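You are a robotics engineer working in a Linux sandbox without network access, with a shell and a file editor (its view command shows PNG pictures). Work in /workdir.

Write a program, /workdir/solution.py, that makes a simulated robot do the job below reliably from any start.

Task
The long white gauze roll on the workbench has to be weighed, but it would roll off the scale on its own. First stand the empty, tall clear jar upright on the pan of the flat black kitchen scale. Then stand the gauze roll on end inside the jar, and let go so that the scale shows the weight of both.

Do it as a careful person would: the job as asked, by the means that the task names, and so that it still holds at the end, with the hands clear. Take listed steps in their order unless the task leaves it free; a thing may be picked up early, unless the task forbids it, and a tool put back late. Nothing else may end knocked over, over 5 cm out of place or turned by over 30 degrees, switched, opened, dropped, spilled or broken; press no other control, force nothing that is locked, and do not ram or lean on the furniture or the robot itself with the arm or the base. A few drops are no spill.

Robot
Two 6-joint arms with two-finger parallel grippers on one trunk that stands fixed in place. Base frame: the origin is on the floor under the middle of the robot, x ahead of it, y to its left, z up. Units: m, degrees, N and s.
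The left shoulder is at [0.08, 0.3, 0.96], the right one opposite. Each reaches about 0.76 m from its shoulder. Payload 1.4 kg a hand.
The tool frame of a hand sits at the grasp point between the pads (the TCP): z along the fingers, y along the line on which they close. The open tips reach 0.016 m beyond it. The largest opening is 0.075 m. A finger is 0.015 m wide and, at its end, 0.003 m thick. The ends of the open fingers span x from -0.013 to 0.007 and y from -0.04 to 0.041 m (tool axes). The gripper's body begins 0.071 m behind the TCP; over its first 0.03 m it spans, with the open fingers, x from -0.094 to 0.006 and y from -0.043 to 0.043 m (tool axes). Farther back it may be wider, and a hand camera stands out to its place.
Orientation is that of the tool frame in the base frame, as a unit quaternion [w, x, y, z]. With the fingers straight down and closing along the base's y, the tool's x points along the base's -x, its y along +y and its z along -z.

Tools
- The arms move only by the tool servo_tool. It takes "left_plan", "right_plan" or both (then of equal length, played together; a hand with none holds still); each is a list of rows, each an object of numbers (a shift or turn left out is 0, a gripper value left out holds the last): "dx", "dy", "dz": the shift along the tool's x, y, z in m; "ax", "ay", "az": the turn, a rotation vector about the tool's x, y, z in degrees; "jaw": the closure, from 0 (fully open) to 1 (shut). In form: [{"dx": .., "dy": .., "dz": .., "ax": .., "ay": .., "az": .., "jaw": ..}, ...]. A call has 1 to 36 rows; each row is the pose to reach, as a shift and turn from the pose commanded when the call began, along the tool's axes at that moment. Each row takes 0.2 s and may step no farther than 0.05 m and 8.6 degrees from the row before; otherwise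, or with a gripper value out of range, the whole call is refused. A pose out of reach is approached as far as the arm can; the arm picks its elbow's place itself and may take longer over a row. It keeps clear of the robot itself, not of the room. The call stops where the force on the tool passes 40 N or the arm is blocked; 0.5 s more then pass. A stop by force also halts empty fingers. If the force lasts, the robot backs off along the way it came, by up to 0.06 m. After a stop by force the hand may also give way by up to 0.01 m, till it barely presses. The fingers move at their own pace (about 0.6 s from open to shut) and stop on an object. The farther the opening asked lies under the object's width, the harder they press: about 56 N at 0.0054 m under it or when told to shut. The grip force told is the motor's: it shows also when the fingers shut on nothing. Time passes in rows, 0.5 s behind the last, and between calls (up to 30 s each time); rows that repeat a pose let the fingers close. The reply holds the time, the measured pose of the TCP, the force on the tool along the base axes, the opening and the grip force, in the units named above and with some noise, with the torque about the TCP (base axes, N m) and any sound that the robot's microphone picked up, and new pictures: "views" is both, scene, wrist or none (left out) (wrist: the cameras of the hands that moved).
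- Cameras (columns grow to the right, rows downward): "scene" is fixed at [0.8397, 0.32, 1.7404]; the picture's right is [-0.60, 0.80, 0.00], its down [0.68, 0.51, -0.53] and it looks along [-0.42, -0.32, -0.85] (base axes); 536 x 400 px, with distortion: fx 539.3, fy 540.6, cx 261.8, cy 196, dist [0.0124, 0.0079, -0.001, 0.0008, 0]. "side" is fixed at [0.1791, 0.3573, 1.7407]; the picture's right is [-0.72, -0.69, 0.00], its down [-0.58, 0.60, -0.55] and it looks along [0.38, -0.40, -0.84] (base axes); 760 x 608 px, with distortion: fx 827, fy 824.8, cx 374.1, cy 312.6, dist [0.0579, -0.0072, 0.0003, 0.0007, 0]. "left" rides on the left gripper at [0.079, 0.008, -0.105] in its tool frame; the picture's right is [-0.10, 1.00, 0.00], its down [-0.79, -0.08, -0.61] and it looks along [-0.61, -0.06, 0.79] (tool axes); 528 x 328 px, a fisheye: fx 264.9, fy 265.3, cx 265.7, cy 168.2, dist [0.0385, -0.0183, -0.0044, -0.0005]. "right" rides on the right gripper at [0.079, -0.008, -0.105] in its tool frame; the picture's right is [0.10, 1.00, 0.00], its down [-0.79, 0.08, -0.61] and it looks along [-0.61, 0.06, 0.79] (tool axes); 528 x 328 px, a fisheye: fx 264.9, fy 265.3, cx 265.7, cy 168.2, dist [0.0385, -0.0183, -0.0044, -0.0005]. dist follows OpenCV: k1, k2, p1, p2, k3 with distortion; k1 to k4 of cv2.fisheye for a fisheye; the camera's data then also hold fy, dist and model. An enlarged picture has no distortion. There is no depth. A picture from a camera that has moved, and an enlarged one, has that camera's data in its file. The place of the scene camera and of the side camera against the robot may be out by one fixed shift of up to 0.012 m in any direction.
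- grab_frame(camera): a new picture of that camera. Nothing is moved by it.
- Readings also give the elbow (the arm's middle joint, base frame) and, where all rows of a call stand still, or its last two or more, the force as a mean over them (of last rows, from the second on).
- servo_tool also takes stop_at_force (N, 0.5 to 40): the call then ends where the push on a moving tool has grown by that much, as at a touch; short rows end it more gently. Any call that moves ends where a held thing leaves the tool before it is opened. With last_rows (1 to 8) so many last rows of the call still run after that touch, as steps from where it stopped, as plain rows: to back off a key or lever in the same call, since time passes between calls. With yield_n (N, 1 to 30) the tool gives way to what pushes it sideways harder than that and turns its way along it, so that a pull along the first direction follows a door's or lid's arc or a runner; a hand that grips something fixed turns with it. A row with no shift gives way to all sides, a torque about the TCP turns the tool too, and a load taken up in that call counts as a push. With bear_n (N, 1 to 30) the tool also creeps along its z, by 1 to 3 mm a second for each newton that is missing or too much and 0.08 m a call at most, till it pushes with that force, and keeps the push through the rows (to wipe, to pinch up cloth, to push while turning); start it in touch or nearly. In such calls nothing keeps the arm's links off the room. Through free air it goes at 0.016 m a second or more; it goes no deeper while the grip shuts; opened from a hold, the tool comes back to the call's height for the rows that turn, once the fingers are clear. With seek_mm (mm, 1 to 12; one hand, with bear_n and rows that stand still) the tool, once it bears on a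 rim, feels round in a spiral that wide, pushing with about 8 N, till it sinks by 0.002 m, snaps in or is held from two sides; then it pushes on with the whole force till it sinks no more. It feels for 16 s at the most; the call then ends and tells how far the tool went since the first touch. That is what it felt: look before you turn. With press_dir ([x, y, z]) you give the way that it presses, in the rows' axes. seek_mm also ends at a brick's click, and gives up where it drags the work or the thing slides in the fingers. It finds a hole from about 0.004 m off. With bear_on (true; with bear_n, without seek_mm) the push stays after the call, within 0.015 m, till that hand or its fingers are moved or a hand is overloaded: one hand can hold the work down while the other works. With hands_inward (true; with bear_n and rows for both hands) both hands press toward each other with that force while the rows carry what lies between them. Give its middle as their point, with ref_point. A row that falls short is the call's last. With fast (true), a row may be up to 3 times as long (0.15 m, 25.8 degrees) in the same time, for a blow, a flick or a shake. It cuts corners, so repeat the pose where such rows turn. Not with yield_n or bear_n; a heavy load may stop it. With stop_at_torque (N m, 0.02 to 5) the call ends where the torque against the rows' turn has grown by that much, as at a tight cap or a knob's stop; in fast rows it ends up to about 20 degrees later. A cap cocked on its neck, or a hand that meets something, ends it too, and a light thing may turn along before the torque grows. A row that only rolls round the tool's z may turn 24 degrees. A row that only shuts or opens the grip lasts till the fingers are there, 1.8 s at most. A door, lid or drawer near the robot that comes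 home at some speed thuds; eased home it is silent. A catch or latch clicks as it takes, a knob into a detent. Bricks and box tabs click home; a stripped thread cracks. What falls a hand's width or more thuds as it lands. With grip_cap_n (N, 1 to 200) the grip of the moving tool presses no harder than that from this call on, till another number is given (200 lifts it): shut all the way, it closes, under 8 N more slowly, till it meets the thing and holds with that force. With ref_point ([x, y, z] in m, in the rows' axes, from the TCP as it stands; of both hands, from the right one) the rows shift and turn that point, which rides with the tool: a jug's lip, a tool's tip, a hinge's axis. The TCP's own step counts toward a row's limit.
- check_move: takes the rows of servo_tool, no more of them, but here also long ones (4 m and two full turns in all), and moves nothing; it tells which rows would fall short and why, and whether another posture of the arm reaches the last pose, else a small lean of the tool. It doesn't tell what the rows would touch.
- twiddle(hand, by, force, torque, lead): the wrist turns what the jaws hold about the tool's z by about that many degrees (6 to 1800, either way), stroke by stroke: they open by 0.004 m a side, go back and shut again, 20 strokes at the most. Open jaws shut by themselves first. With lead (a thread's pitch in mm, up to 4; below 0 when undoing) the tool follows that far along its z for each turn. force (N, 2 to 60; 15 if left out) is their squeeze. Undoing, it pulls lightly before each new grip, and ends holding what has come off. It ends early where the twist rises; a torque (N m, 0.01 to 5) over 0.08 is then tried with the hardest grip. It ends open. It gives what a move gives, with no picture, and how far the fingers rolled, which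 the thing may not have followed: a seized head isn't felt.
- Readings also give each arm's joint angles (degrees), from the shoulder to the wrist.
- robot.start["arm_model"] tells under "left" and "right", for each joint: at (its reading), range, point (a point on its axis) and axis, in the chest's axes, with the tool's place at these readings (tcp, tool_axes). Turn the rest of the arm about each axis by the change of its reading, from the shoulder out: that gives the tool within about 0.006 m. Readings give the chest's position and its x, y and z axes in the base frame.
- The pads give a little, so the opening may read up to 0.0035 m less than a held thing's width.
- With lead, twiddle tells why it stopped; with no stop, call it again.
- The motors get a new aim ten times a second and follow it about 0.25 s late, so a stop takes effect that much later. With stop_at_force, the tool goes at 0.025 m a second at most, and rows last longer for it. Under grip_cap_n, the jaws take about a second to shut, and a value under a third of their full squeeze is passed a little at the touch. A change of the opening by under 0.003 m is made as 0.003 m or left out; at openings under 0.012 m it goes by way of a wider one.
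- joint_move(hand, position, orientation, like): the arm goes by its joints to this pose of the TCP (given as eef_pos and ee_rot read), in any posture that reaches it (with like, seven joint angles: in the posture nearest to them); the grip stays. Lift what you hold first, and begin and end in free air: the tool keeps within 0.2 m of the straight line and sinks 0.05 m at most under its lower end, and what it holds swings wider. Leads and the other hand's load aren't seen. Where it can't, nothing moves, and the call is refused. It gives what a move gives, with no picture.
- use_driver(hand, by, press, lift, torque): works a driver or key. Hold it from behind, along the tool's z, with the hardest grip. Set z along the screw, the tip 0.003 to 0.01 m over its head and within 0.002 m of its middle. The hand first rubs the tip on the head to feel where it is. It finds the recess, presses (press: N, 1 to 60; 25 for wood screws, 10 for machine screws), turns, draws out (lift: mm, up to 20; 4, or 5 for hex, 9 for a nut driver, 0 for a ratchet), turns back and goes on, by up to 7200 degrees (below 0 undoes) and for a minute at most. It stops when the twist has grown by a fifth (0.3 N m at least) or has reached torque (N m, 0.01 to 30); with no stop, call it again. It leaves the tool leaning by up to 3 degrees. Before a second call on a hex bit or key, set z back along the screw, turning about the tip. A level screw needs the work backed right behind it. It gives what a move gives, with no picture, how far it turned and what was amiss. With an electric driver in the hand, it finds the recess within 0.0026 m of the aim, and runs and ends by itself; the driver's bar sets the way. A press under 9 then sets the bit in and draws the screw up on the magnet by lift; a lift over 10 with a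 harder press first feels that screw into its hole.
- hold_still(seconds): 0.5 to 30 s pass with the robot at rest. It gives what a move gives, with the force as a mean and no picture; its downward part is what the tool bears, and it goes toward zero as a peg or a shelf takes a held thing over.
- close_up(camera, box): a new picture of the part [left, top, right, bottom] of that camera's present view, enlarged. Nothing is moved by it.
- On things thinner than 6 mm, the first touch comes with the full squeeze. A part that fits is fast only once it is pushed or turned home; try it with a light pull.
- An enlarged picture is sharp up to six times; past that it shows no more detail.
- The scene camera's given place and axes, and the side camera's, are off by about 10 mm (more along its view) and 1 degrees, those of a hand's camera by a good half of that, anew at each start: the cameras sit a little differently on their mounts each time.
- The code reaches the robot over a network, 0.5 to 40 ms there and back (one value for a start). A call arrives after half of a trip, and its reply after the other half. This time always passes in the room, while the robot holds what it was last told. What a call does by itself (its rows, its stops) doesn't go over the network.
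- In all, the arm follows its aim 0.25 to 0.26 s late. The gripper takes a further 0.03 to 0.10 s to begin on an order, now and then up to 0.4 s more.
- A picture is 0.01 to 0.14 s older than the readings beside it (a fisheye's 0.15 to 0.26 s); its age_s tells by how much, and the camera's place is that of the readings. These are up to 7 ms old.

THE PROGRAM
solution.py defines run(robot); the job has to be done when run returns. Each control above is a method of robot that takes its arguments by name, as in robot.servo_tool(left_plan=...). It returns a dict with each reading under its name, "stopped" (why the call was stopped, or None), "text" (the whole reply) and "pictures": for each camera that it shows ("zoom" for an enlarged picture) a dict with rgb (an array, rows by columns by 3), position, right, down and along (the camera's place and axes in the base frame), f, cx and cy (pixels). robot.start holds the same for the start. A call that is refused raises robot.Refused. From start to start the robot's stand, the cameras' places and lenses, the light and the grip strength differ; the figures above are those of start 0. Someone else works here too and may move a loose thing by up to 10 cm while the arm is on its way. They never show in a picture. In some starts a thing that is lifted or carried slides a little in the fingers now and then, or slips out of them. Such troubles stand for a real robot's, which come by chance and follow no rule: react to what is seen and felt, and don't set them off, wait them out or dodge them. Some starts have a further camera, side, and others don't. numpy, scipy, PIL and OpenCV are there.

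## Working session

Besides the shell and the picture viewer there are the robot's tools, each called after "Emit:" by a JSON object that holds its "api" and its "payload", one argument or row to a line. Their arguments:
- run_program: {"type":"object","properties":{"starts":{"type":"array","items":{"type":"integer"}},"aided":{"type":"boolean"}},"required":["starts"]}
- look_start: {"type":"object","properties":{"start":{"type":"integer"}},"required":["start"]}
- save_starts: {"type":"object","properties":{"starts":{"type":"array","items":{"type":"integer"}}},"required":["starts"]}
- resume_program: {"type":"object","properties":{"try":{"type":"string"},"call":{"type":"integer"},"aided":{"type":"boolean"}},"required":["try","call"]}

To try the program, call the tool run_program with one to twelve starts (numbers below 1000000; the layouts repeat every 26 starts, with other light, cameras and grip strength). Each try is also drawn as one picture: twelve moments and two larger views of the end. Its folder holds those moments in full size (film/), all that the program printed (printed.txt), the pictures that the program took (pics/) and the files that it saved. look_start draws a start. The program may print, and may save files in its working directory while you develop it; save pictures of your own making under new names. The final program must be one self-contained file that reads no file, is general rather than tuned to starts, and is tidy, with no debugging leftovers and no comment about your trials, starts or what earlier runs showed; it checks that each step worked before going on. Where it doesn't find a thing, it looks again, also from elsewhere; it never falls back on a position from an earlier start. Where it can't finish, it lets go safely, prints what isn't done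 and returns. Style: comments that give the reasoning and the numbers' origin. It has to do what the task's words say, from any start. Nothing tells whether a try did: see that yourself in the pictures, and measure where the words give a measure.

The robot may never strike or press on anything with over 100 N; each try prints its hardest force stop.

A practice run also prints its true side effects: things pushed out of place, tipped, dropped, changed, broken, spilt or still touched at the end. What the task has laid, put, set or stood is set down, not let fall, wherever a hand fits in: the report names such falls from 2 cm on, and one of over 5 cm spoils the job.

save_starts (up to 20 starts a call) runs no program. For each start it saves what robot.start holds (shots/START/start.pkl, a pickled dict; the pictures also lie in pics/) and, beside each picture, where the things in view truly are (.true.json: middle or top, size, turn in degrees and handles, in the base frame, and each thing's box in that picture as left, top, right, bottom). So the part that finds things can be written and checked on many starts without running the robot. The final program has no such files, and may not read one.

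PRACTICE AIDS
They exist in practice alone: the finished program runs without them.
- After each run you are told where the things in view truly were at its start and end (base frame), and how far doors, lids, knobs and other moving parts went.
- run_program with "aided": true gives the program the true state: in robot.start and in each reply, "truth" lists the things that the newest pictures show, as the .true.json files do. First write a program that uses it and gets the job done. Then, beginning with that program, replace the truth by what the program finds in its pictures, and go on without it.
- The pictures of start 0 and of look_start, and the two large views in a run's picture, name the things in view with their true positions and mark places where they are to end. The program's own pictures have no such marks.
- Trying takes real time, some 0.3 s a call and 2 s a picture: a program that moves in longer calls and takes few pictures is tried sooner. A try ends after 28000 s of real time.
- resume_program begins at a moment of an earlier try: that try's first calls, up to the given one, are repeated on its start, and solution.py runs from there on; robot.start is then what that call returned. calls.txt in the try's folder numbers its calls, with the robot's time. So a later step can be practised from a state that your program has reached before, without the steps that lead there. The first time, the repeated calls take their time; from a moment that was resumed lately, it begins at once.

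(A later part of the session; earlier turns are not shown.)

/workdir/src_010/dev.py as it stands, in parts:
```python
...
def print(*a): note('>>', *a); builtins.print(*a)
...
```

```bash
cd /workdir && cat src/p1_see.py; cat src/dev.py; cat build.sh; cat rep.py; cat ed.py
```

```text
"""Weigh the gauze roll: stand the clear jar on the scale's pan, then stand the roll in the jar."""
from collections import namedtuple

import cv2
import numpy as np
from scipy.spatial.transform import Rotation, Slerp

UP = np.array([0.0, 0.0, 1.0])

BENCH = 0.82
JAR_HEIGHT, JAR_RADIUS, JAR_NECK, JAR_FOOT, JAR_FLOOR = 0.172, 0.052, 0.0435, 0.048, 0.004
JAR_PROFILE = ((JAR_NECK, 0.0), (JAR_NECK, 0.0205), (JAR_RADIUS, 0.038), (JAR_RADIUS, 0.166), (JAR_FOOT, JAR_HEIGHT))
ROLL_LENGTH, ROLL_RADIUS = 0.235, 0.0128
SCALE_HALF, SCALE_CORNER, SCALE_TOP = (0.085, 0.11), 0.02, BENCH + 0.018
PAN_SHIFT, PAN_HALF = 0.019, 0.07
Tub = namedtuple("Tub", "radius top hue")
TUBS = {"pink tub": Tub(0.0485, BENCH + 0.105, (1.0, -0.5, -0.5)),
        "magenta tub": Tub(0.07, BENCH + 0.155, (0.5, -1.0, 0.5))}

Sighting = namedtuple("Sighting", "score place axis")


def unit(v):
    return v / np.linalg.norm(v, axis=-1, keepdims=True)


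def heading(angle):
    return np.stack([np.cos(angle), np.sin(angle), np.zeros_like(angle)], -1)


def leaning(slopes):
    return unit(np.concatenate([slopes, np.ones_like(slopes[..., :1])], -1))


def turn_by(vector):
    return Rotation.from_rotvec(vector).as_matrix()


def turn_between(a, b):
    hinge = np.cross(a, b)
    return turn_by(hinge * np.arctan2(np.linalg.norm(hinge), a @ b) / (np.linalg.norm(hinge) + 1e-12))


def degrees_between(a, b):
    return np.degrees(np.arccos(np.clip(a @ b, -1, 1)))


def apart(a, b):
    return np.linalg.norm((a - b)[..., :2], axis=-1)


def at_height(place, z):
    return np.array([place[0], place[1], z])


class View:
    DIRECTIONS = 24

    def __init__(self, picture):
        self.lens = picture
        self.height, self.width = picture["rgb"].shape[:2]
        self.eye = np.array(picture["position"], float)
        self.axes = Rotation.from_matrix([picture["right"], picture["down"], picture["along"]]).as_matrix()
        self.tones = np.log(cv2.GaussianBlur(picture["rgb"].astype(np.float32), (0, 0), 0.9) + 12)
        self.clear = np.pad(np.ones((self.height - 4, self.width - 4), np.uint8), 2)
        self.fine_edges, self.edge_maps = None, {}

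    def correct(self, turn, offset, pivot):
        self.eye = pivot + offset + turn @ (self.eye - pivot)
        self.axes = self.axes @ turn.T

    def pixel(self, points):
        lens = self.lens
        x, y, z = np.moveaxis(((points - self.eye) @ self.axes.T).astype(np.float32), -1, 0)
        z = np.maximum(z, 1e-3)
        k = [float(c) for c in lens.get("dist", ())]
        if lens.get("model") == "fisheye":
            r = np.hypot(x, y) + 1e-9
            t = np.arctan2(r, z)
            s = t * t
            gain = t * (1 + s * (k[0] + s * (k[1] + s * (k[2] + s * k[3])))) / r
            x, y = x * gain, y * gain
        else:
            x, y = x / z, y / z
            if k:
                s = np.minimum(x * x + y * y, 1.0)
                gain = 1 + s * (k[0] + s * (k[1] + s * k[4]))
                x, y = (x * gain + 2 * k[2] * x * y + k[3] * (s + 2 * x * x),
                        y * gain + 2 * k[3] * x * y + k[2] * (s + 2 * y * y))
        return x * lens["f"] + lens["cx"], y * lens.get("fy", lens["f"]) + lens["cy"]

    def hide(self, points):
        hull = cv2.convexHull(np.clip(np.column_stack(self.pixel(points)), -2e4, 2e4).astype(np.int32))
        cv2.drawContours(self.clear, [hull], 0, 0, cv2.FILLED)

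    def shows(self, u, v):
        return self.clear[np.clip(v, 0, self.height - 1).astype(int), np.clip(u, 0, self.width - 1).astype(int)] > 0

    def pixels_for(self, length, place):
        return length * self.lens["f"] / np.linalg.norm(place - self.eye)

    def blur_for(self, length, place):
        return int(2 ** np.clip(np.round(np.log2(self.pixels_for(length, place))), 0, 4))

    def tone(self, points):
        u, v = self.pixel(points)
        seen = self.shows(u, v)
        return self.tones[((v + 0.5) * seen).astype(int), ((u + 0.5) * seen).astype(int)], seen

    def edge_map(self, blur):
        if self.fine_edges is None:
            gx, gy = cv2.Scharr(self.tones, -1, 1, 0) / 32, cv2.Scharr(self.tones, -1, 0, 1) / 32
            xx, yy, xy = (cv2.GaussianBlur(a.sum(2), (0, 0), 0.6) for a in (gx * gx, gy * gy, gx * gy))
            grain = 6 * float(np.percentile(xx + yy, 30)) + 2e-5
            strength = np.hypot(xx - yy, 2 * xy) / (xx + yy + grain)
            twice = np.arctan2(2 * xy, xx - yy)
            self.fine_edges = [(255 * strength * np.exp(4 * (np.cos(twice - 2 * np.pi * k / self.DIRECTIONS) - 1))
                                ).round().astype(np.uint8) for k in range(self.DIRECTIONS)]
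        if blur not in self.edge_maps:
            shrink = max(1, blur // 2)
            layers = []
            for layer in self.fine_edges:
                small = cv2.resize(np.float32(layer), None, fx=1 / shrink, fy=1 / shrink, interpolation=cv2.INTER_AREA)
                lines = (cv2.GaussianBlur(small, (0, 0), blur / shrink)
                         - cv2.GaussianBlur(small, (0, 0), (2 * blur + 3) / shrink))
                layers.append(np.pad(16 * lines, (0, 2)).astype(np.int16))
            self.edge_maps[blur] = np.stack(layers), shrink
        return self.edge_maps[blur]

    def edge(self, points, tangents, blur):
        layers, shrink = self.edge_map(blur)
        u, v = self.pixel(points)
        u2, v2 = self.pixel(points + 0.002 * tangents)
        seen = self.shows(u, v)
        k = np.rint((np.arctan2(v2 - v, u2 - u) / np.pi + 0.5) * self.DIRECTIONS).astype(int) % self.DIRECTIONS
        u, v = (np.maximum((c + 0.5) / shrink - 0.5, 0) * seen for c in (u, v))
        j, i = u.astype(int), v.astype(int)
        a, b = u % 1, v % 1
        rows, columns = layers.shape[1:]
        n, e = (k * rows + i) * columns + j, layers.ravel()
        upper, lower = (e[m] * (1 - a) + e[m + 1] * a for m in (n, n + columns))
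        return (upper * (1 - b) + lower * b) / (16 * 255), seen


def share(values, seen):
    return (values * seen).sum(-1) / (0.5 * seen.sum(-1) + 0.5 * seen.shape[-1])


def mean_seen(values, seen):
    return (values * seen).sum(-1) / np.maximum(seen.sum(-1), 1)


def all_round(edges, seen, size):
    edges, seen = (a.reshape(len(a), -1, size) for a in (edges, seen))
    return share(np.sqrt(np.maximum(mean_seen(edges, seen), 0) + 0.005), seen.mean(-1)) ** 2


def ramp(values, low, high):
    return np.clip((values - low) / (high - low), 0, 1)


def grid(*spans):
    ticks = [np.arange(span[0], span[1] + 1e-9, span[2]) if np.ndim(span) else [span] for span in spans]
    return np.stack(np.meshgrid(*ticks, indexing="ij"), -1).reshape(-1, len(spans))


def square(middle, reach, step):
    return [(c - reach, c + reach, step) for c in middle[:2]]


def scatter(widths, count):
    return np.random.default_rng(0).standard_normal((count, len(widths))) * widths


def climb(score, start, widths, rounds=5, tries=128):
    rng = np.random.default_rng(0)
    mean = best = start
    spread = np.diag(np.square(widths))
    for _ in range(rounds):
        guesses = mean + rng.standard_normal((tries, len(mean))) @ np.linalg.cholesky(spread).T
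        guesses[0] = best
        scores = score(guesses)
        elite = guesses[np.argsort(-scores)[:tries // 8]]
        best, mean = elite[0], elite.mean(0)
        spread = 0.7 * np.cov(elite.T, bias=True) + 0.3 * spread
    return scores.max(), best


def search(score, guesses, widths, blurs, count=5):
    scores = np.concatenate([score(guesses[i:i + 3000], blurs[0]) for i in range(0, len(guesses), 3000)])
    widths, fits = np.array(widths), []
    for _ in range(count):
        x = guesses[scores.argmax()]
        scores[(np.abs(guesses - x) <= 3 * widths).all(1)] = -np.inf
        for stage, blur in enumerate(blurs):
            value, x = climb(lambda xs: score(xs, blur), x, widths / 2 ** stage)
        fits.append((value, x))
    value, x = max(fits, key=lambda fit: fit[0])
    return climb(lambda xs: score(xs, blurs[-1]), x, widths / 2 ** len(blurs), rounds=8)


def jar_outline(top, axis, eye):
    above = ((eye - top) * axis).sum(-1, keepdims=True)
    level = eye - top - above * axis
    away = np.linalg.norm(level, axis=-1, keepdims=True)
    frame = np.stack([level / away, np.cross(axis, level / away), axis], 1)
    wall = [(r0 + (r1 - r0) * t, -d0 - (d1 - d0) * t, (r0 - r1) / (d1 - d0))
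            for (r0, d0), (r1, d1), count in zip(JAR_PROFILE, JAR_PROFILE[1:], (6, 6, 12))
            for t in (np.arange(count) + 0.5) / count]
    radius, height, slope = np.array(wall).T
    grazing = (radius + slope * (above - height)) / away
    flank = np.arccos(np.clip(grazing, -1, 1))
    one = np.ones_like(away)
    rings = np.r_[np.linspace(0, 2 * np.pi, 48, endpoint=False), np.linspace(-1.2, 1.2, 12)] * one
    angle = np.hstack([rings, flank, -flank])
    r = np.r_[[JAR_NECK] * 48, [JAR_FOOT] * 12, radius, radius]
    h = np.r_[[0] * 48, [-JAR_HEIGHT] * 12, height, height]
    k = np.r_[[0] * 60, slope, slope]
    ring = np.arange(len(r)) < 60
    c, s = np.cos(angle), np.sin(angle)
    points = np.stack([r * c, r * s, h * one], -1)
    tangents = np.stack([np.where(ring, -s, k * c), np.where(ring, c, k * s), ~ring * one], -1)
    drawn = np.hstack([np.isfinite(rings), np.abs(grazing) < 1, np.abs(grazing) < 1])
    body = grid(0.0, (-0.04, 0.04, 0.02), (-0.16, -0.04, 0.03))
    return top[:, None] + points @ frame, tangents @ frame, drawn, top[:, None] + body @ frame


def jar_score(view, top, axis, blur):
    points, tangents, drawn, body = jar_outline(top, axis, view.eye)
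    edges, seen = view.edge(points, tangents, blur)
    outline = all_round(edges, seen & drawn, 12)
    tone, seen = view.tone(body)
    red, green, blue = np.moveaxis(tone, -1, 0)
    count = np.maximum(seen.sum(1), 1)
    level = np.clip((green * seen).sum(1) / count, 4.25, 4.85)[:, None]
    muted = (ramp(np.abs(green - level), 0.6, 0.3) * ramp(np.abs(red - green - 0.25), 0.55, 0.28)
             * ramp(np.abs(blue - green + 0.05), 0.44, 0.22))
    return outline * (muted * seen).sum(1) / count


def find_jar(views, around, reach, tubs, lean=0.0, favour=0.0):
    def fits(poses, blur):
        return [jar_score(view, poses[:, :3], leaning(poses[:, 3:]), view.blur_for(blur, around)) for view in views]

    def score(poses, blur):
        value = sum(fits(poses, blur)) * (1 + favour * ramp(apart(poses[:, :3], around), 0.05, 0.02))
        for name, place in tubs.items():
            value *= ramp(apart(poses[:, :3], place) - TUBS[name].radius - JAR_RADIUS, -0.05, -0.025)
        return value

    guesses = grid(*square(around, reach, 0.005), (BENCH + JAR_HEIGHT, SCALE_TOP + JAR_HEIGHT, SCALE_TOP - BENCH),
                   (-lean, lean, 0.12), (-lean, lean, 0.12))
    blurs = (0.003, 0.0015, 0.0007) if len(views) == 1 else (0.003, 0.0015)
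    _, x = search(score, guesses, [0.004, 0.004, 0.004, 0.03, 0.03], blurs, count=8)
    note("   jar views", [f[0] for f in fits(x[None], blurs[-1])])
    return Sighting(np.max(fits(x[None], blurs[-1])), x[:3], leaning(x[3:]))


def scale_face():
    (a, b), r = SCALE_HALF, SCALE_CORNER
    spots = np.linspace(-1, 1, 8)
    lines = [(side * a, t * (b - r), 0, 1) for side in (1, -1) for t in spots]
    lines += [(t * (a - r), side * b, 1, 0) for side in (1, -1) for t in spots]
    lines += [(side * (a - r + r * np.cos(t)), end * (b - r + r * np.sin(t)), side * np.sin(t), -end * np.cos(t))
              for side in (1, -1) for end in (1, -1) for t in (0.55, 1.0)]
    lines += [(x, -0.0865 + side * 0.012, 1, 0) for side in (1, -1) for x in (-0.02, 0.0, 0.02)]
    lines += [(side * 0.0305, -0.0865, 0, 1) for side in (1, -1)]
    return np.hsplit(np.array(lines), 2)


SCALE_EDGES, SCALE_TANGENTS = scale_face()
SCALE_DARK = np.array([(x, y) for x in (-0.065, -0.025, 0.025, 0.065) for y in (-0.055, 0.01, 0.07)])
SCALE_LIGHT = np.array([(-0.025, -0.0865), (0.025, -0.0865), (-0.018, -0.081), (0.018, -0.092),
                        (-0.01, 0.091), (0.01, 0.091)])


def scale_frame(axis):
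    return np.stack([np.cross(axis, UP), axis], -2)


def scale_score(view, middle, axis, blur):
    frame, middle = scale_frame(axis), middle[:, None]
    outline = all_round(*view.edge(middle + SCALE_EDGES @ frame, SCALE_TANGENTS @ frame, blur), 8)
    dark, dark_seen = view.tone(middle + SCALE_DARK @ frame)
    light, light_seen = view.tone(middle + SCALE_LIGHT @ frame)
    level = np.median(dark[..., 1], axis=1)[:, None]
    grey = mean_seen(ramp(np.ptp(dark, axis=-1), 0.4, 0.2), dark_seen)
    marks = share(ramp(light[..., 1] - level, 0, 0.6), light_seen)
    return outline * (0.75 + 0.5 * marks) * ramp(grey, 0.0, 0.8)


def find_scale(view, around, reach, give=1e-5):
    guesses = grid(*square(around, reach, 0.012), SCALE_TOP, (0, 6.2, 0.105))
    blurs = [view.blur_for(length, around) for length in (0.007, 0.003, 0.0015)]
    value, x = search(lambda xs, blur: scale_score(view, xs[:, :3], heading(xs[:, 3]), blur),
                      guesses, [0.008, 0.008, give, 0.06], blurs, count=8)
    return Sighting(value, x[:3], heading(x[3]))


RING = heading(np.linspace(0, 2 * np.pi, 32, endpoint=False))


def find_tub(view, around, reach, tub):
    def score(tops, blur):
        edges = share(*view.edge(tops[:, None] + tub.radius * RING, np.cross(UP, RING), blur))
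        tone, seen = view.tone(tops[:, None] + (tub.radius - 0.004) * RING)
        return edges * (ramp(tone @ tub.hue, 0.2, 0.5) * seen).sum(1) / np.maximum(seen.sum(1), 8)

    blurs = [view.blur_for(length, around) for length in (0.004, 0.0015)]
    value, x = search(score, grid(*square(around, reach, 0.005), tub.top), [0.004, 0.004, 1e-5], blurs, count=3)
    return Sighting(value, x, UP)


def roll_score(view, middle, axis, blur, lying):
    middle, axis = middle[:, None], axis[:, None]
    across = unit(np.cross(axis, view.eye - middle))
    front = np.cross(across, axis)
    line = middle + np.linspace(-0.48, 0.48, 20)[:, None] * ROLL_LENGTH * axis
    one = np.ones((20, 1))
    points, tangents = [line + ROLL_RADIUS * across, line - ROLL_RADIUS * across], [axis * one] * 2
    normals = [across * one, -across * one]
    arc = np.linspace(-0.8, 0.8, 5)[:, None]
    for outward in (axis, -axis):
        end = middle + ROLL_LENGTH / 2 * outward
        bulge = -front * np.sign(((view.eye - end) * outward).sum(-1, keepdims=True))
        points.append(end + ROLL_RADIUS * (np.sin(arc) * across + np.cos(arc) * bulge))
        tangents.append(np.cos(arc) * across - np.sin(arc) * bulge)
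        normals.append(1.5 * outward * np.ones_like(arc))
    points, tangents, normals = (np.concatenate(part, 1) for part in (points, tangents, normals))
    edges, seen = view.edge(points, tangents, blur)
    tone, tone_seen = view.tone(line)
    if lying:
        depth = max(0.004, 1.5 * blur / view.pixels_for(1.0, middle[0, 0]))
        inside, outside = view.tone(points - depth * normals)[0], view.tone(points + depth * normals)[0]
        edges *= 0.4 + 0.6 * np.maximum(ramp(inside[..., 2] - outside[..., 2], 0, 0.25),
                                        ramp(np.ptp(outside, axis=-1) - np.ptp(inside, axis=-1), 0.1, 0.3))
        brink, deeper = (view.tone(points[:, 40:] - d * normals[:, 40:])[0] for d in (depth / 2, depth + 0.01))
        edges[:, 40:] *= ramp((brink - deeper) @ (1.0, 0.0, -1.0), 0.14, 0.05)
    edges, seen = (a.reshape(len(a), 10, 5) for a in (edges, seen))
    parts, seen = np.maximum(mean_seen(edges, seen), 0) + 0.005, seen.mean(-1)
    outline = share(np.hstack([np.sqrt(parts[:, :4] * parts[:, 4:8]), parts[:, 8:]]),
                    np.hstack([np.minimum(seen[:, :4], seen[:, 4:8]), seen[:, 8:]]))
    return outline * mean_seen(ramp(np.ptp(tone, axis=-1), 0.55, 0.3) * ramp(tone[..., 2], 3.6, 4.1), tone_seen) ** 2


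def find_lying_roll(view, around, reach, give=1e-5):
    def axis(poses):
        return unit(heading(poses[..., 3]) + poses[..., 4:] * UP)

    def score(poses, blur):
        unlikely = ((poses[:, 2] - BENCH - ROLL_RADIUS) / 0.03) ** 2 + (poses[:, 4] / 0.15) ** 2
        return roll_score(view, poses[:, :3], axis(poses), view.blur_for(blur, around), lying=True) - 0.02 * unlikely

    guesses = grid(*square(around, reach, 0.01), BENCH + ROLL_RADIUS, (0, 3.13, 0.07), 0.0)
    value, x = search(score, guesses, [0.008, 0.008, give, 0.04, 5 * give], (0.004, 0.002, 0.001), count=6)
    return Sighting(value, x[:3], axis(x))


def refit_roll(views, pivot, behind, axis, sideways, widths, lying):
    sideways = unit(sideways - (sideways @ axis) * axis)
    frame = np.array([sideways, np.cross(axis, sideways), axis])

    def pose(changes):
        direction = leaning(changes[..., 3:]) @ frame
        return pivot + changes[..., :3] @ frame + (ROLL_LENGTH / 2 - behind) * direction, direction

    def fits(changes, blur=0.0012):
        return [roll_score(view, *pose(changes), view.blur_for(blur, pivot), lying) for view in views]

    def score(changes, blur):
        return sum(fits(changes, blur)) - 0.003 * ((changes / widths) ** 2).sum(1)

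    steps, blurs = np.minimum(np.array(widths) / 3, 0.03), (0.004, 0.002, 0.0012)
    value, x = search(score, scatter(widths, 20000), steps, blurs)
    if len(views) > 1:
        sight = frame @ unit(pivot + x[:3] @ frame - views[np.argmax(fits(x[None]))].eye)
        deeper, along, swung = scatter([0.02, 0.015, 0.3], 8000).T[..., None]
        direction = leaning(x[3:]) + swung * unit(sight - (sight @ leaning(x[3:])) * leaning(x[3:]))
        guesses = np.hstack([x[:3] + deeper * sight + along * leaning(x[3:]), direction[:, :2] / direction[:, 2:]])
        value, x = max((value, x), search(score, guesses, steps / 2, blurs[1:]), key=lambda fit: fit[0])
    note("   roll views", [f[0] for f in fits(x[None])])
    return Sighting(np.max(fits(x[None])), *pose(x))


def finger_outline(opening):
    outer = [(0.006, y, z) for y, z in ((0.0023, 0.015), (0.0045, 0.0), (0.0073, -0.015), (0.0137, -0.03),
                                        (0.018, -0.04), (0.0219, -0.05))]
    inner = [(-0.0075, 0, 0.014), (-0.0237, 0, -0.008), (-0.0347, 0, -0.028)]
    tip = [(0.006, 0, 0.015), (0.006, 0.003, 0.015)]
    points, tangents = [], []
    for side in (1, -1):
        for line, count in ((outer, 5), (inner, 10), (tip, 2)):
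            corners = (np.array(line) + [0, opening / 2, 0]) * [1, side, 1]
            for a, b in zip(corners, corners[1:]):
                points += [a + (b - a) * t for t in (np.arange(count) + 0.5) / count]
                tangents += [unit(b - a)] * count
    return np.array(points), np.array(tangents)


def gripper_hulls(opening):
    fingers = [(x, y, z) for z, back, out in ((0.017, -0.009, 0.004), (-0.01, -0.027, 0.008), (-0.03, -0.038, 0.016),
                                              (-0.065, -0.055, 0.03))
               for x, y in ((0.008, -0.001), (0.008, out), (back, -0.001))]
    body = grid((-0.08, 0.008, 0.088), (-0.07, 0.07, 0.035), -0.061)
    return [(np.array(fingers) + [0, opening / 2, 0]) * [1, side, 1] for side in (1, -1)] + [body]


# ---------------- development wrapper ----------------
import builtins, pickle, time, traceback
_out = open('out.txt', 'w')
_D = {'log': [], 'truth': {}, 'robot': None, 'n': 0, 'clock': 0, 'tag': ''}
def _fmt(a):
    if isinstance(a, (np.ndarray, list, tuple)): return '[' + ' '.join(_fmt(x) for x in a) + ']'
    if isinstance(a, (float, np.floating)): return '%.0f' % a if abs(a) >= 20 else '%.1f' % a if abs(a) >= 1 else '%.2f' % a
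    return str(a)
def note(*a): builtins.print('%3d %5.1f' % (len(_D['log']), _D['clock']), *map(_fmt, a), file=_out, flush=True)
def print(*a): note('>>', *a); builtins.print(*a)
def peek(tag):
    if not _D['truth'] or not PEEK: return
    _D['robot'].close_up(camera='scene', box=[0, 0, 536, 400]) if False else _D['robot'].grab_frame(camera='scene')
    T = _D['truth']; o = []
    for k in ('clear jar', 'gauze roll'):
        if k in T: o += [k[-4:], np.array(T[k]['centre']) * 1000, 't', T[k]['tilt'], 'foot', T[k]['foot_top_z'][0] * 1000]
    note('  ##', tag, *o, _D.pop('tr', ''))
def trace(tag, v): _D.setdefault('tr', []).append(v)
def show(view, s, kind):
    im = view.lens['rgb'][:, :, ::-1].copy()
    if kind == 'jar': P = jar_outline(s.place[None], s.axis[None], view.eye)[0][0]
    else:
        P = s.place + np.linspace(-.5, .5, 20)[:, None] * ROLL_LENGTH * s.axis
        a = unit(np.cross(s.axis, view.eye - s.place)) * ROLL_RADIUS; P = np.vstack([P + a, P - a])
    for u, v in zip(*view.pixel(P)):
        if abs(u) < 3000 and abs(v) < 3000: cv2.circle(im, (int(u * 16), int(v * 16)), 24, (0, 255, 0), -1, cv2.LINE_AA, 4)
    _D['n'] += 1; cv2.putText(im, '#%d c%d %.2f' % (_D['n'], len(_D['log']), s.score), (5, 28), 0, 1.0, (0, 255, 0), 2)
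    cv2.imwrite('fit%02d.jpg' % _D['n'], im)
    _D.setdefault('fits', []).append((len(_D['log']), view.lens, view.eye, view.axes, tuple(s), kind, np.packbits(view.clear)))
class _Proxy:
    def __init__(s, robot):
        s._r = robot; s.Refused = robot.Refused; s.start = dict(robot.start)
        if NO_SIDE: s.start['pictures'] = {k: v for k, v in s.start['pictures'].items() if k != 'side'}
        s._keep('start', {}, robot.start)
    def _keep(s, name, kw, r):
        for t in r.get('truth') or []: _D['truth'][t['name']] = t
        _D['clock'] = r.get('clock', _D['clock']); _D['log'].append((name, kw, dict(r)))
        extra = [l for l in r.get('text', '').split('\n') if 'reach' in l or 'sound' in l or 'heard' in l]
        if (r.get('stopped') and 'stop_at_force' not in kw) or extra: note('  !', name, r.get('stopped'), extra)
    def __getattr__(s, name):
        def call(**kw):
            r = getattr(s._r, name)(**kw); s._keep(name, kw, r); return r
        return call
_run = run
def run(robot):
    _D['robot'] = _Proxy(robot); t0 = time.process_time()
    T = _D['truth']
    for k in ('clear jar', 'gauze roll', 'kitchen scale pan', 'pink tub', 'magenta tub'):
        if k in T: note('  ##', k, np.array(T[k].get('centre') or T[k]['top']) * 1000, T[k]['yaw'])
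    try: _run(_D['robot'])
    except Exception: note(traceback.format_exc()); raise
    finally:
        peek('end'); note('cpu', time.process_time() - t0)
        pickle.dump((_D['log'], _D.get('fits')), open('log.pkl', 'wb'))
#!/bin/bash
# build.sh [PEEK] [NO_SIDE]
cd /workdir; cat src/p1_see.py src/p2_arm.py src/p3_job.py src/dev.py > solution.py; echo "PEEK, NO_SIDE = ${1:-1}, ${2:-1}" >> solution.py; python3 -m py_compile solution.py && wc -l solution.py
"""one-screen report of a batch"""
import sys,glob,re,os
for run in sorted(glob.glob('/workdir/runs/%s_*'%sys.argv[1]),key=lambda r:int(r.split('start')[-1])):
    if len(sys.argv)>2 and run.split('start')[-1] not in sys.argv[2].split(','):continue
    T=open(run+'/out.txt').read().split('\n');g=lambda p:[m for l in T for m in re.findall(p,l)]
    J=lambda x:' '.join(x).replace('0.','.')
    print('==',run.split('start')[-1],'t',T[-2].split()[1],'cpu',*g(r'cpu (\S+)'),'scale',*g(r'scale (?:scene|side|left|right) (\S+)')[:1],'reg',J(g(r'register left (\S+)')),'| jar',J(g(r'\| (\S+)')),'| off',*g(r'off pan (\[.*?\])')[1:2],'pinch',*g(r'pinch (\d\S+)'))
    print('  roll',J(g(r'\d roll (0\S+)')),'whole',J(g(r'whole (\S+)')),'near',J(g(r'roll near (\S+)')),'grip',*g(r'roll grip (\S+)'),'up',J(g(r'upright roll (\S+)')),'foot',*g(r'lowest \S+ (.*)'),'rdown',*g(r'rdown +jar.* roll .* (t .*)'))
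    for l in T:
        if ('>>' in l and 'done' not in l) or ' ! ' in l or 'MOVED' in l or 'SLID' in l or 'Error' in l:print('   ',l[:130])
def sub(p,pairs):
    s=open(p).read()
    for a,b in pairs:
        if isinstance(a,tuple):
            i=s.index(a[0]);j=s.index(a[1],i);s=s[:i]+b+s[j:]
        else:
            assert s.count(a)==1,(a,s.count(a));s=s.replace(a,b)
    open(p,'w').write(s)
```

View /workdir/start0/pics/000_side.png

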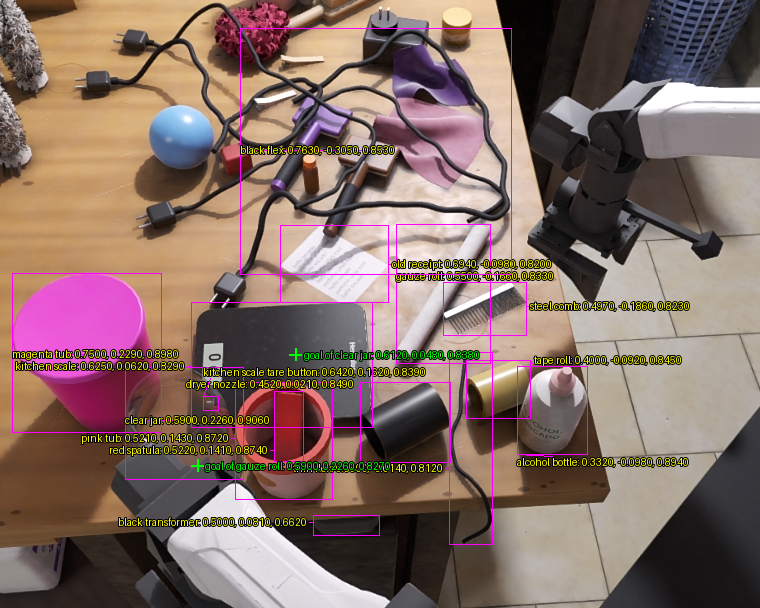

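```bash
cd /workdir && ls; ls runs | tail -20; cat runs/012_*start34/out.txt | cut -c1-170 | head -120
```

```text
__pycache__
aid1.py
an1.py
b_rel.py
b_roll.py
b_scale.py
b_scale2.py
b_scale3.py
brief.sh
build.sh
chkfing.py
common.py
ed.py
fitfing.py
fitprof.py
fitprof2.py
fits.py
geo.py
geo0.py
jar.py
jartruth.pkl
kin.py
lib0.py
lib1.py
mod.py
o1.txt
o2.txt
pics
quiet.py
rect.py
rel0.npy
rel20.npy
rep.py
replay.py
runs
shots
show.py
solution.py
src
src_009
src_010
start0
t_c.py
t_cal.py
t_f.py
t_g.py
t_jar.py
t_jar2.py
t_jar3.py
t_jar4.py
t_m.py
t_m2.py
t_near.py
t_p.py
t_prof.py
t_r.py
t_reg.py
t_see.py
t_up.py
t_vis.py
t_w.py
v
vis.py
009_start34
009_start4
010_start10
010_start13
010_start34
010_start4
010_start5
010_start7
011_start0
011_start11
011_start13
011_start2
011_start20
011_start34
011_start5
011_start8
012_start11
012_start20
012_start34
012_start4
  1   0.0   ## clear jar [597 148 906] -144
  1   0.0   ## gauze roll [543 -241 833] -77
  1   0.0   ## kitchen scale pan [613 -30 838] 136
  1   0.0   ## pink tub [524 69 872] -144
  2   0.0 scale scene 0.26 [632 -41 866] [-0.70 -0.71 0.00]
  2   0.0 pink tub 0.29 [543 29 925]
  2   0.0 magenta tub 0.46 [777 105 975]
  4   3.5 mount left 0.37 [2.3 0.17 9.5 4.0]
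  6   5.5 mount right 0.35 [-0.56 3.5 8.0 10.3]
  8   8.0 scale scene 0.17 [647 -62 838] [-0.69 -0.72 0.00]
  8   8.0 pink tub 0.21 [542 31 925]
  8   8.0 magenta tub 0.46 [778 105 975]
  9   8.0 register left 0.22 [-0.69 4.1 0.49] [6.3 -16.6 -8.4]
  9   8.0 ways [[0.16 0.13] [0.17 0.08]]
  9   8.0    jar views [0.08 0.10]
 11   8.0    jar views [0.06 0.14]
 11   8.0 jar 0.10 [611 115 1000] | 0.14 [608 116 1001] [-1.1 1.6]
 11   8.0 jar off pan [147 -117] 1.9
 13  13.8 scale scene 0.17 [842 -203 838] [-0.39 -0.92 0.00]
 13  13.8 pink tub 0.19 [541 32 925]
 13  13.8 magenta tub 0.42 [778 105 975]
 14  13.8 register left 0.29 [-0.60 1.6 1.6] [4.0 -18.1 -9.7]
 14  13.8 ways [[0.31 0.15] [0.12 0.08]]
 14  13.8    jar views [0.11]
 15  13.8    jar views [0.16]
 15  13.8 jar 0.11 [612 106 994] | 0.16 [614 106 993] [-0.28 -0.19]
 15  13.8 plan 31 54
 17  19.3 settle left [-1.2 0.24 -2.1] 2.4
 22  23.7 settle left [-0.01 -0.19 -4.7] 4.7
 23  25.7 pinch 9.5
 24  25.7   ## pinched  jar [603 149 907] t 1 foot 820 roll [543 -241 833] t 9 foot 818 
 26  28.9 >> Setback: the pinch on the jar's rim is not sound
 28  30.6 scale scene 0.11 [660 -332 838] [0.98 0.19 0.00]
 28  30.6 pink tub 0.10 [817 108 925]
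 28  30.6 magenta tub 0.09 [777 104 975]
 29  30.6 register left 0.35 [-2.4 -0.98 0.06] [-1.5 -3.9 1.8]
 29  30.6 ways [[0.15 0.12] [0.01 0.01]]
 29  30.6    jar views [0.17 0.02]
 31  30.6    jar views [0.19 0.03]
 31  30.6 jar 0.17 [619 109 995] | 0.19 [619 109 994] [-0.78 0.46]
 31  30.6 jar off pan [138 -121] 0.91
 33  36.6 scale scene 0.14 [822 -165 838] [-0.99 0.16 0.00]
 33  36.6 pink tub 0.21 [543 30 925]
 33  36.6 magenta tub 0.26 [776 104 975]
 34  36.6 register left 0.30 [2.2 0.89 0.05] [2.9 6.2 -1.4]
 34  36.6 ways [[0.20 0.11] [0.08 0.06]]
 34  36.6    jar views [0.15]
 35  36.6    jar views [0.20]
 35  36.6 jar 0.15 [619 108 994] | 0.20 [619 108 995] [-0.39 0.27]
 35  36.6 plan 30 54
 37  42.0 settle left [-1.3 0.41 -1.3] 1.9
 41  45.8 settle left [0.45 -0.43 -1.7] 1.8
 42  47.7 pinch 6.6
 43  47.7   ## pinched  jar [607 147 908] t 2 foot 819 roll [543 -241 833] t 9 foot 818 
 48  51.7   ## lifted  jar [609 146 948] t 1 foot 860 roll [543 -241 833] t 9 foot 818 
 61  63.0   ## carried  jar [607 -29 935] t 4 foot 845 roll [543 -241 833] t 9 foot 818 [8.3 0.15 3.0 -0.45 0.85 -0.45 1.5 -0.15 -2.9 0.15 0.15 0.65]
 62  63.9 lower 18.1 11.4 True [-12.8 7.8 -6.1]
 63  64.8 lower 11.4 10.3 True [-3.0 2.2 -1.5]
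 64  65.8 lower 10.3 10.3 True [-0.40 -0.10 -0.70]
 65  66.7 lower 10.3 10.2 True [4.4 -3.4 3.6]
 66  67.5 lower 10.2 10.1 True [6.4 -3.0 4.5]
 67  68.4 lower 10.1 10.2 True [3.9 -1.9 2.3]
 68  69.2 lower 10.2 9.6 True [-5.2 2.9 -2.2]
 69  69.2   ## lowered  jar [604 -27 928] t 5 foot 837 roll [543 -241 833] t 9 foot 818 [-0.15]
 73  74.6 scale scene 0.11 [567 -155 838] [-0.69 -0.72 0.00]
 73  74.6 pink tub 0.29 [543 28 925]
 73  74.6 magenta tub 0.46 [777 105 975]
 74  74.6 register left 0.30 [1.2 0.00 -0.11] [3.6 -0.47 5.3]
 74  74.6 ways [[0.20 0.15] [0.08 0.05]]
 74  74.6    jar views [0.09 0.02]
 76  74.6    jar views [0.11 0.02]
 76  74.6 jar 0.09 [616 -66 1014] | 0.11 [616 -64 1015] [0.28 0.07]
 76  74.6 jar off pan [22 5.9] 0.29
 77  80.4   ! servo_tool None [left hand out of reach, approached as far as the arm can: row 5 (row 5: the arm can't take that pose from this posture; short by 0.012 m an
 78  80.4 scale scene 0.27 [650 -64 838] [-0.75 -0.67 0.00]
 78  80.4 pink tub 0.31 [543 29 925]
 78  80.4 magenta tub 0.45 [777 105 975]
 79  80.4 register left 0.26 [1.5 1.9 0.53] [-8.5 -0.61 -3.5]
 79  80.4 ways [[0.23 0.17] [0.17 0.12]]
 79  80.4    jar views [0.09]
 80  80.4    jar views [0.10]
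 80  80.4 jar 0.09 [621 -69 1014] | 0.10 [626 -70 1012] [1.4 -0.73]
 80  80.4 plan 25 51
 81  84.6   ! servo_tool None [left hand out of reach, approached as far as the arm can: row 2 (row 2: the arm is stretched; short by 0.013 m and 2.0 degrees)]
 82  85.8 settle left [-0.46 -3.3 2.4] 4.2
 87  90.3 settle left [0.48 0.38 8.9] 8.9
 88  92.0 pinch 3.5
 89  92.0   ## pinched  jar [614 -32 927] t 4 foot 837 roll [543 -241 833] t 9 foot 818 
 94  95.2   ## lifted  jar [607 -26 927] t 4 foot 837 roll [543 -241 833] t 9 foot 818 
107 104.9   ## carried  jar [611 -34 930] t 4 foot 840 roll [543 -241 833] t 9 foot 818 [-2.4 4.7 -3.1 -1.8 6.5 -2.4 -2.2 -2.9 -1.7 -2.1 -1.4 1.1]
108 105.9 lower 19.0 17.8 True [4.0 -1.7 0.80]
109 106.8 lower 17.8 17.0 True [-4.5 2.2 -2.4]
110 107.8 lower 17.0 17.2 True [-5.6 3.5 -2.7]
111 108.7 lower 17.2 16.6 True [-6.9 2.5 -3.4]
112 109.6 lower 16.6 16.7 True [-8.7 6.3 -5.2]
113 110.7 lower 16.7 17.2 True [-4.7 3.2 -3.0]
114 111.6 lower 17.2 17.2 True [-6.1 3.2 -2.1]
115 112.4 lower 17.2 17.4 True [-4.9 2.5 -2.1]
116 112.4   ## lowered  jar [607 -32 928] t 5 foot 836 roll [543 -241 833] t 9 foot 818 [0.68]
120 117.8 scale scene 0.11 [693 -249 838] [-1.00 -0.01 0.00]
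120 117.8 pink tub 0.22 [544 26 925]
120 117.8 magenta tub 0.45 [778 105 975]
121 117.8 register left 0.27 [-1.4 -1.5 -0.51] [6.4 -0.08 7.5]
121 117.8 ways [[0.27 0.15] [0.07 0.05]]
121 117.8    jar views [0.09 0.02]
123 117.8    jar views [0.11 0.03]
123 117.8 jar 0.09 [619 -75 1015] | 0.11 [618 -73 1015] [-0.48 1.3]
123 117.8 jar off pan [9.5 11.4] 1.4
123 117.8 roll 0.16 [275 -100 833] [0.70 0.71 -0.00]
126 127.6 roll whole 0.25 [554 -265 831] [-0.22 0.97 -0.05]
126 127.6 grip 45
126 127.6 grip 38
129 133.3    roll views [0.16]
129 133.3 roll near 0.16 [555 -276 828] [-0.25 0.97 -0.00] [-11.3 -0.44 4.3]
131 135.1    roll views [0.12]
131 135.1 roll near 0.12 [555 -279 834] [-0.25 0.97 0.02] [-3.3 0.68 0.62]
133 138.5 lower 21 19.4 True [-13.0 2.6 -1.6]
134 139.4 lower 19.4 21 True [-4.6 0.60 -1.2]
135 140.4 lower 21 20 True [-1.6 1.5 -0.40]
136 141.4 lower 20 20 True [0.00 -0.70 -0.50]
```

```bash
cd /workdir && sed -n 55,66p runs/012_start34/calls.txt | cut -c1-160; sed -n 128,136p runs/012_start34/calls.txt | cut -c1-160
cat > solution.py <<'E'
import numpy as np
from scipy.spatial.transform import Rotation
def run(robot):
    r = robot.start
    side = 'left' if r['left_opening'] < 0.015 and r['left_gripper_force'] > 5 else 'right'
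    def rep(tag, r):
        t = {x['name']: x for x in r.get('truth') or []}
        j = t.get('clear jar')
        print(tag, r['clock'], np.round(np.array(r[side + '_eef_pos']) * 1000, 1), r[side + '_contact_force'], r[side + '_opening'], r.get('stopped'), j and (j['centre'], j['tilt'], j['foot_top_z']))
    rep('start', r)
    for i in range(4):
        w, x, y, z = r[side + '_ee_rot']; A = Rotation.from_quat([x, y, z, w]).as_matrix()
        r = robot.servo_tool(**{side + '_plan': [{'dz': 0.0}] * 6}, bear_n=2, press_dir=(-A[2]).tolist(), views='scene')
        rep('bear', r)
        if i == 0: print(r['text'][:600])
    r = robot.hold_still(seconds=1); rep('hold', r)
    r = robot.servo_tool(**{side + '_plan': [{'jaw': 0.5 if side == 'left' else 1.0}] * 5}, views='scene'); rep('jaw', r)
E
```

```text
55 59.1 s servo_tool
56 60.0 s servo_tool
57 61.0 s servo_tool
58 61.9 s servo_tool
59 63.0 s servo_tool
60 63.0 s grab_frame
61 63.9 s servo_tool
62 64.8 s servo_tool
63 65.8 s servo_tool
64 66.7 s servo_tool
65 67.5 s servo_tool
66 68.4 s servo_tool
128 133.3 s grab_frame
129 135.1 s servo_tool
130 135.1 s grab_frame
131 137.5 s servo_tool
132 138.5 s servo_tool
133 139.4 s servo_tool
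134 140.4 s servo_tool
135 141.4 s servo_tool
136 142.1 s servo_tool
```

Emit:
{"api": "resume_program", "payload": {
  "try": "012_start34",
  "call": 60,
  "aided": true
}}

```text
start 34: the program ran to its end; ended at 73 s after 6 calls; force stops 0; side effects: none; picture: runs/013_start34/film.png
truly, at the start (base frame, m): clear jar middle [0.597, 0.148, 0.906], turned -144.0 degrees; kitchen scale pan top [0.613, -0.03, 0.838], turned 136.0 degrees; gauze roll middle [0.543, -0.241, 0.833], turned -77.0 degrees; steel comb middle [0.488, -0.259, 0.823], turned -109.0 degrees; tape roll middle [0.395, -0.162, 0.845], turned -115.0 degrees; alcohol bottle middle [0.327, -0.166, 0.894], turned -179.0 degrees; thin flex middle [0.377, -0.083, 0.812]; dryer nozzle middle [0.451, -0.051, 0.849], turned -108.0 degrees; pink tub middle [0.524, 0.069, 0.872], turned -144.0 degrees; red spatula middle [0.526, 0.067, 0.874], turned -144.0 degrees; old receipt middle [0.689, -0.179, 0.82], its own corners [[0.625, -0.14, 0.82], [0.633, -0.229, 0.82], [0.753, -0.218, 0.82], [0.744, -0.128, 0.82]], 100% lying open; kitchen scale tare button middle [0.646, 0.083, 0.839], slid to -0.0 (shut 0.0, open 0.002); black flex middle [0.75, -0.388, 0.853]; kitchen scale middle [0.625, -0.017, 0.829], turned 136.0 degrees; pin brush middle [0.757, -0.293, 0.836], turned -69.0 degrees; black transformer middle [0.501, 0.007, 0.662], turned -134.0 degrees
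truly, at the end (base frame, m): clear jar middle [0.621, -0.036, 0.924], turned -143.0 degrees; kitchen scale pan top [0.616, -0.031, 0.838], turned 132.0 degrees; gauze roll middle [0.543, -0.241, 0.833], turned -77.0 degrees; kitchen scale middle [0.629, -0.019, 0.829], turned 132.0 degrees; red spatula middle [0.526, 0.067, 0.874], turned -144.0 degrees; kitchen scale tare button middle [0.656, 0.08, 0.839], slid to -0.0 (shut 0.0, open 0.002); pink tub middle [0.524, 0.069, 0.872], turned -144.0 degrees; alcohol bottle middle [0.327, -0.166, 0.894], turned -179.0 degrees; magenta tub middle [0.757, 0.146, 0.898], turned -134.0 degrees; tape roll middle [0.395, -0.162, 0.845], turned -115.0 degrees; spare lead plug middle [0.768, -0.054, 0.833], turned -78.0 degrees; steel comb middle [0.488, -0.259, 0.823], turned -109.0 degrees; dryer nozzle middle [0.451, -0.051, 0.849], turned -108.0 degrees; old receipt middle [0.689, -0.179, 0.82], its own corners [[0.625, -0.14, 0.82], [0.633, -0.229, 0.82], [0.753, -0.218, 0.82], [0.744, -0.128, 0.82]], 100% lying open; thin flex middle [0.377, -0.083, 0.812]; spare lead plug middle [0.927, -0.072, 0.831], turned -112.0 degrees
truly, parts that move: kitchen scale tare button slides from 0 (shut) to 2 (open) mm: -0 at the start, -0 to -0 on the way, -0 at the end
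start 63.0 [ 628.6   -4.2 1045.8] [-9.9, 6.6, -4.4] 0.0066 None ([0.607, -0.029, 0.935], 4, [0.845, 1.025])
bear 64.7 [ 631.6   -6.9 1036.7] [5.6, -4.1, 3.4] 0.0066 None ([0.614, -0.032, 0.926], 3, [0.837, 1.015])
clock: 64.7
left_eef_pos: [0.6316, -0.0069, 1.0367]
left_ee_rot: [0.494, 0.146, 0.856, -0.055]
left_contact_force: [5.6, -4.1, 3.4]
left_mean force: [6.47, -3.95, 2.48]
left_moment: [0.05, 0.04, -0.07]
left_opening: 0.0066
left_gripper_force: 53.9
left_joint angles: [31.2, 51.9, 0.0, 34.7, 34.8, 103.1, 4.6]
left_elbow: [0.2549, 0.1821, 1.1229]
right_eef_pos: [0.368, -0.2992, 1.0163]
right_ee_rot: [0.168, -0.001, 0.986, 0.0]
right_contact_force: [-0.5, -0.9, -1.7]
right_mean force: [0.7, -0.28, -1.25]
right_moment: [0.01, -0.05, 0.02]
right_opening: 0.0749
right_gripper_force: 0.1
right_joint a
bear 66.4 [ 632.2   -7.8 1036.2] [5.8, -3.8, 3.8] 0.0066 None ([0.616, -0.034, 0.926], 2, [0.838, 1.014])
bear 68.2 [ 632.9   -8.5 1034.6] [1.9, -2.2, 2.6] 0.0066 None ([0.619, -0.036, 0.925], 1, [0.838, 1.012])
bear 69.9 [ 633.8   -8.7 1034.1] [5.8, -3.7, 2.8] 0.0066 None ([0.622, -0.037, 0.925], 1, [0.838, 1.011])
hold 71.4 [ 633.8   -8.7 1034.1] [5.3, -4.0, 4.8] 0.0066 None ([0.622, -0.037, 0.925], 1, [0.838, 1.011])
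jaw 73.2 [ 632.5   -8.3 1029.9] [3.8, -2.0, 1.9] 0.0378 None ([0.621, -0.036, 0.924], 0, [0.838, 1.01])
```

Emit:
{"api": "resume_program", "payload": {
  "try": "012_start34",
  "call": 131,
  "aided": true
}}

```text
start 34: the program ran to its end; ended at 148 s after 6 calls; force stops 0; side effects: paper towel roll is still touched; picture: runs/014_start34/film.png
truly, at the start (base frame, m): clear jar middle [0.597, 0.148, 0.906], turned -144.0 degrees; kitchen scale pan top [0.613, -0.03, 0.838], turned 136.0 degrees; gauze roll middle [0.543, -0.241, 0.833], turned -77.0 degrees; steel comb middle [0.488, -0.259, 0.823], turned -109.0 degrees; tape roll middle [0.395, -0.162, 0.845], turned -115.0 degrees; alcohol bottle middle [0.327, -0.166, 0.894], turned -179.0 degrees; thin flex middle [0.377, -0.083, 0.812]; dryer nozzle middle [0.451, -0.051, 0.849], turned -108.0 degrees; pink tub middle [0.524, 0.069, 0.872], turned -144.0 degrees; red spatula middle [0.526, 0.067, 0.874], turned -144.0 degrees; old receipt middle [0.689, -0.179, 0.82], its own corners [[0.625, -0.14, 0.82], [0.633, -0.229, 0.82], [0.753, -0.218, 0.82], [0.744, -0.128, 0.82]], 100% lying open; kitchen scale tare button middle [0.646, 0.083, 0.839], slid to -0.0 (shut 0.0, open 0.002); black flex middle [0.75, -0.388, 0.853]; kitchen scale middle [0.625, -0.017, 0.829], turned 136.0 degrees; pin brush middle [0.757, -0.293, 0.836], turned -69.0 degrees; black transformer middle [0.501, 0.007, 0.662], turned -134.0 degrees
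truly, at the end (base frame, m): clear jar middle [0.598, -0.03, 0.924], turned -126.0 degrees; kitchen scale pan top [0.616, -0.031, 0.838], turned 132.0 degrees; gauze roll middle [0.541, -0.242, 0.833], turned -78.0 degrees; steel comb middle [0.488, -0.259, 0.823], turned -109.0 degrees; old receipt middle [0.689, -0.179, 0.82], its own corners [[0.625, -0.14, 0.82], [0.633, -0.229, 0.82], [0.753, -0.218, 0.82], [0.744, -0.128, 0.82]], 100% lying open; black flex middle [0.749, -0.391, 0.853]; pin brush middle [0.757, -0.293, 0.836], turned -69.0 degrees; mauve rag middle [0.749, -0.454, 0.827], its own corners [[0.658, -0.391, 0.824], [0.695, -0.552, 0.821], [0.84, -0.489, 0.824], [0.809, -0.371, 0.823]], 82% lying open; tape roll middle [0.395, -0.162, 0.845], turned -115.0 degrees; black flex middle [0.793, -0.349, 0.845]; amber drops bottle middle [0.809, -0.26, 0.852], turned -134.0 degrees; red spatula middle [0.526, 0.067, 0.874], turned -144.0 degrees; pink tub middle [0.524, 0.069, 0.872], turned -144.0 degrees; alcohol bottle middle [0.327, -0.166, 0.894], turned -179.0 degrees; dryer nozzle middle [0.451, -0.051, 0.849], turned -108.0 degrees; thin flex middle [0.377, -0.083, 0.812]
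truly, parts that move: kitchen scale tare button slides from 0 (shut) to 2 (open) mm: -0 at the start, -0 to -0 on the way, -0 at the end
start 137.5 [ 562.1 -325.3  859.7] [-4.8, 0.2, 0.8] 0.0528 None ([0.598, -0.03, 0.924], 0, [0.838, 1.01])
bear 139.2 [ 562.4 -325.2  842.7] [0.2, -1.2, 1.5] 0.0528 None ([0.598, -0.03, 0.924], 0, [0.838, 1.01])
clock: 139.2
left_eef_pos: [0.4422, 0.1559, 1.1318]
left_ee_rot: [0.327, -0.006, 0.945, -0.013]
left_contact_force: [-1.9, -1.2, -1.9]
left_mean force: [-0.65, 0.04, -1.31]
left_moment: [-0.01, -0.02, 0.0]
left_opening: 0.008
left_gripper_force: 0.1
left_joint angles: [24.0, 14.5, 0.0, 57.2, 72.1, 103.4, 20.3]
left_elbow: [0.1388, 0.265, 1.2158]
right_eef_pos: [0.5624, -0.3252, 0.8427]
right_ee_rot: [0.042, 0.609, 0.79, 0.045]
right_contact_force: [0.2, -1.2, 1.5]
right_mean force: [1.52, 0.3, 2.06]
right_moment: [-0.09, 0.03, -0.06]
right_opening: 0.0528
right_gripper_force: 0.1
right_joint a
bear 141.0 [ 563.3 -325.   839.4] [5.1, -1.0, 5.3] 0.0528 None ([0.598, -0.03, 0.924], 0, [0.838, 1.01])
bear 142.7 [ 563.3 -324.8  839.4] [8.0, -1.5, 5.5] 0.0528 None ([0.598, -0.03, 0.924], 0, [0.838, 1.01])
bear 144.4 [ 563.3 -324.8  839.5] [4.7, -0.9, 4.6] 0.0528 None ([0.598, -0.03, 0.924], 0, [0.838, 1.01])
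hold 146.0 [ 563.3 -324.8  839.5] [4.9, -0.3, 5.1] 0.0528 None ([0.598, -0.03, 0.924], 0, [0.838, 1.01])
jaw 147.7 [ 557.3 -325.1  837.3] [-6.9, 0.2, 3.2] 0.0248 None ([0.598, -0.03, 0.924], 0, [0.838, 1.01])
```

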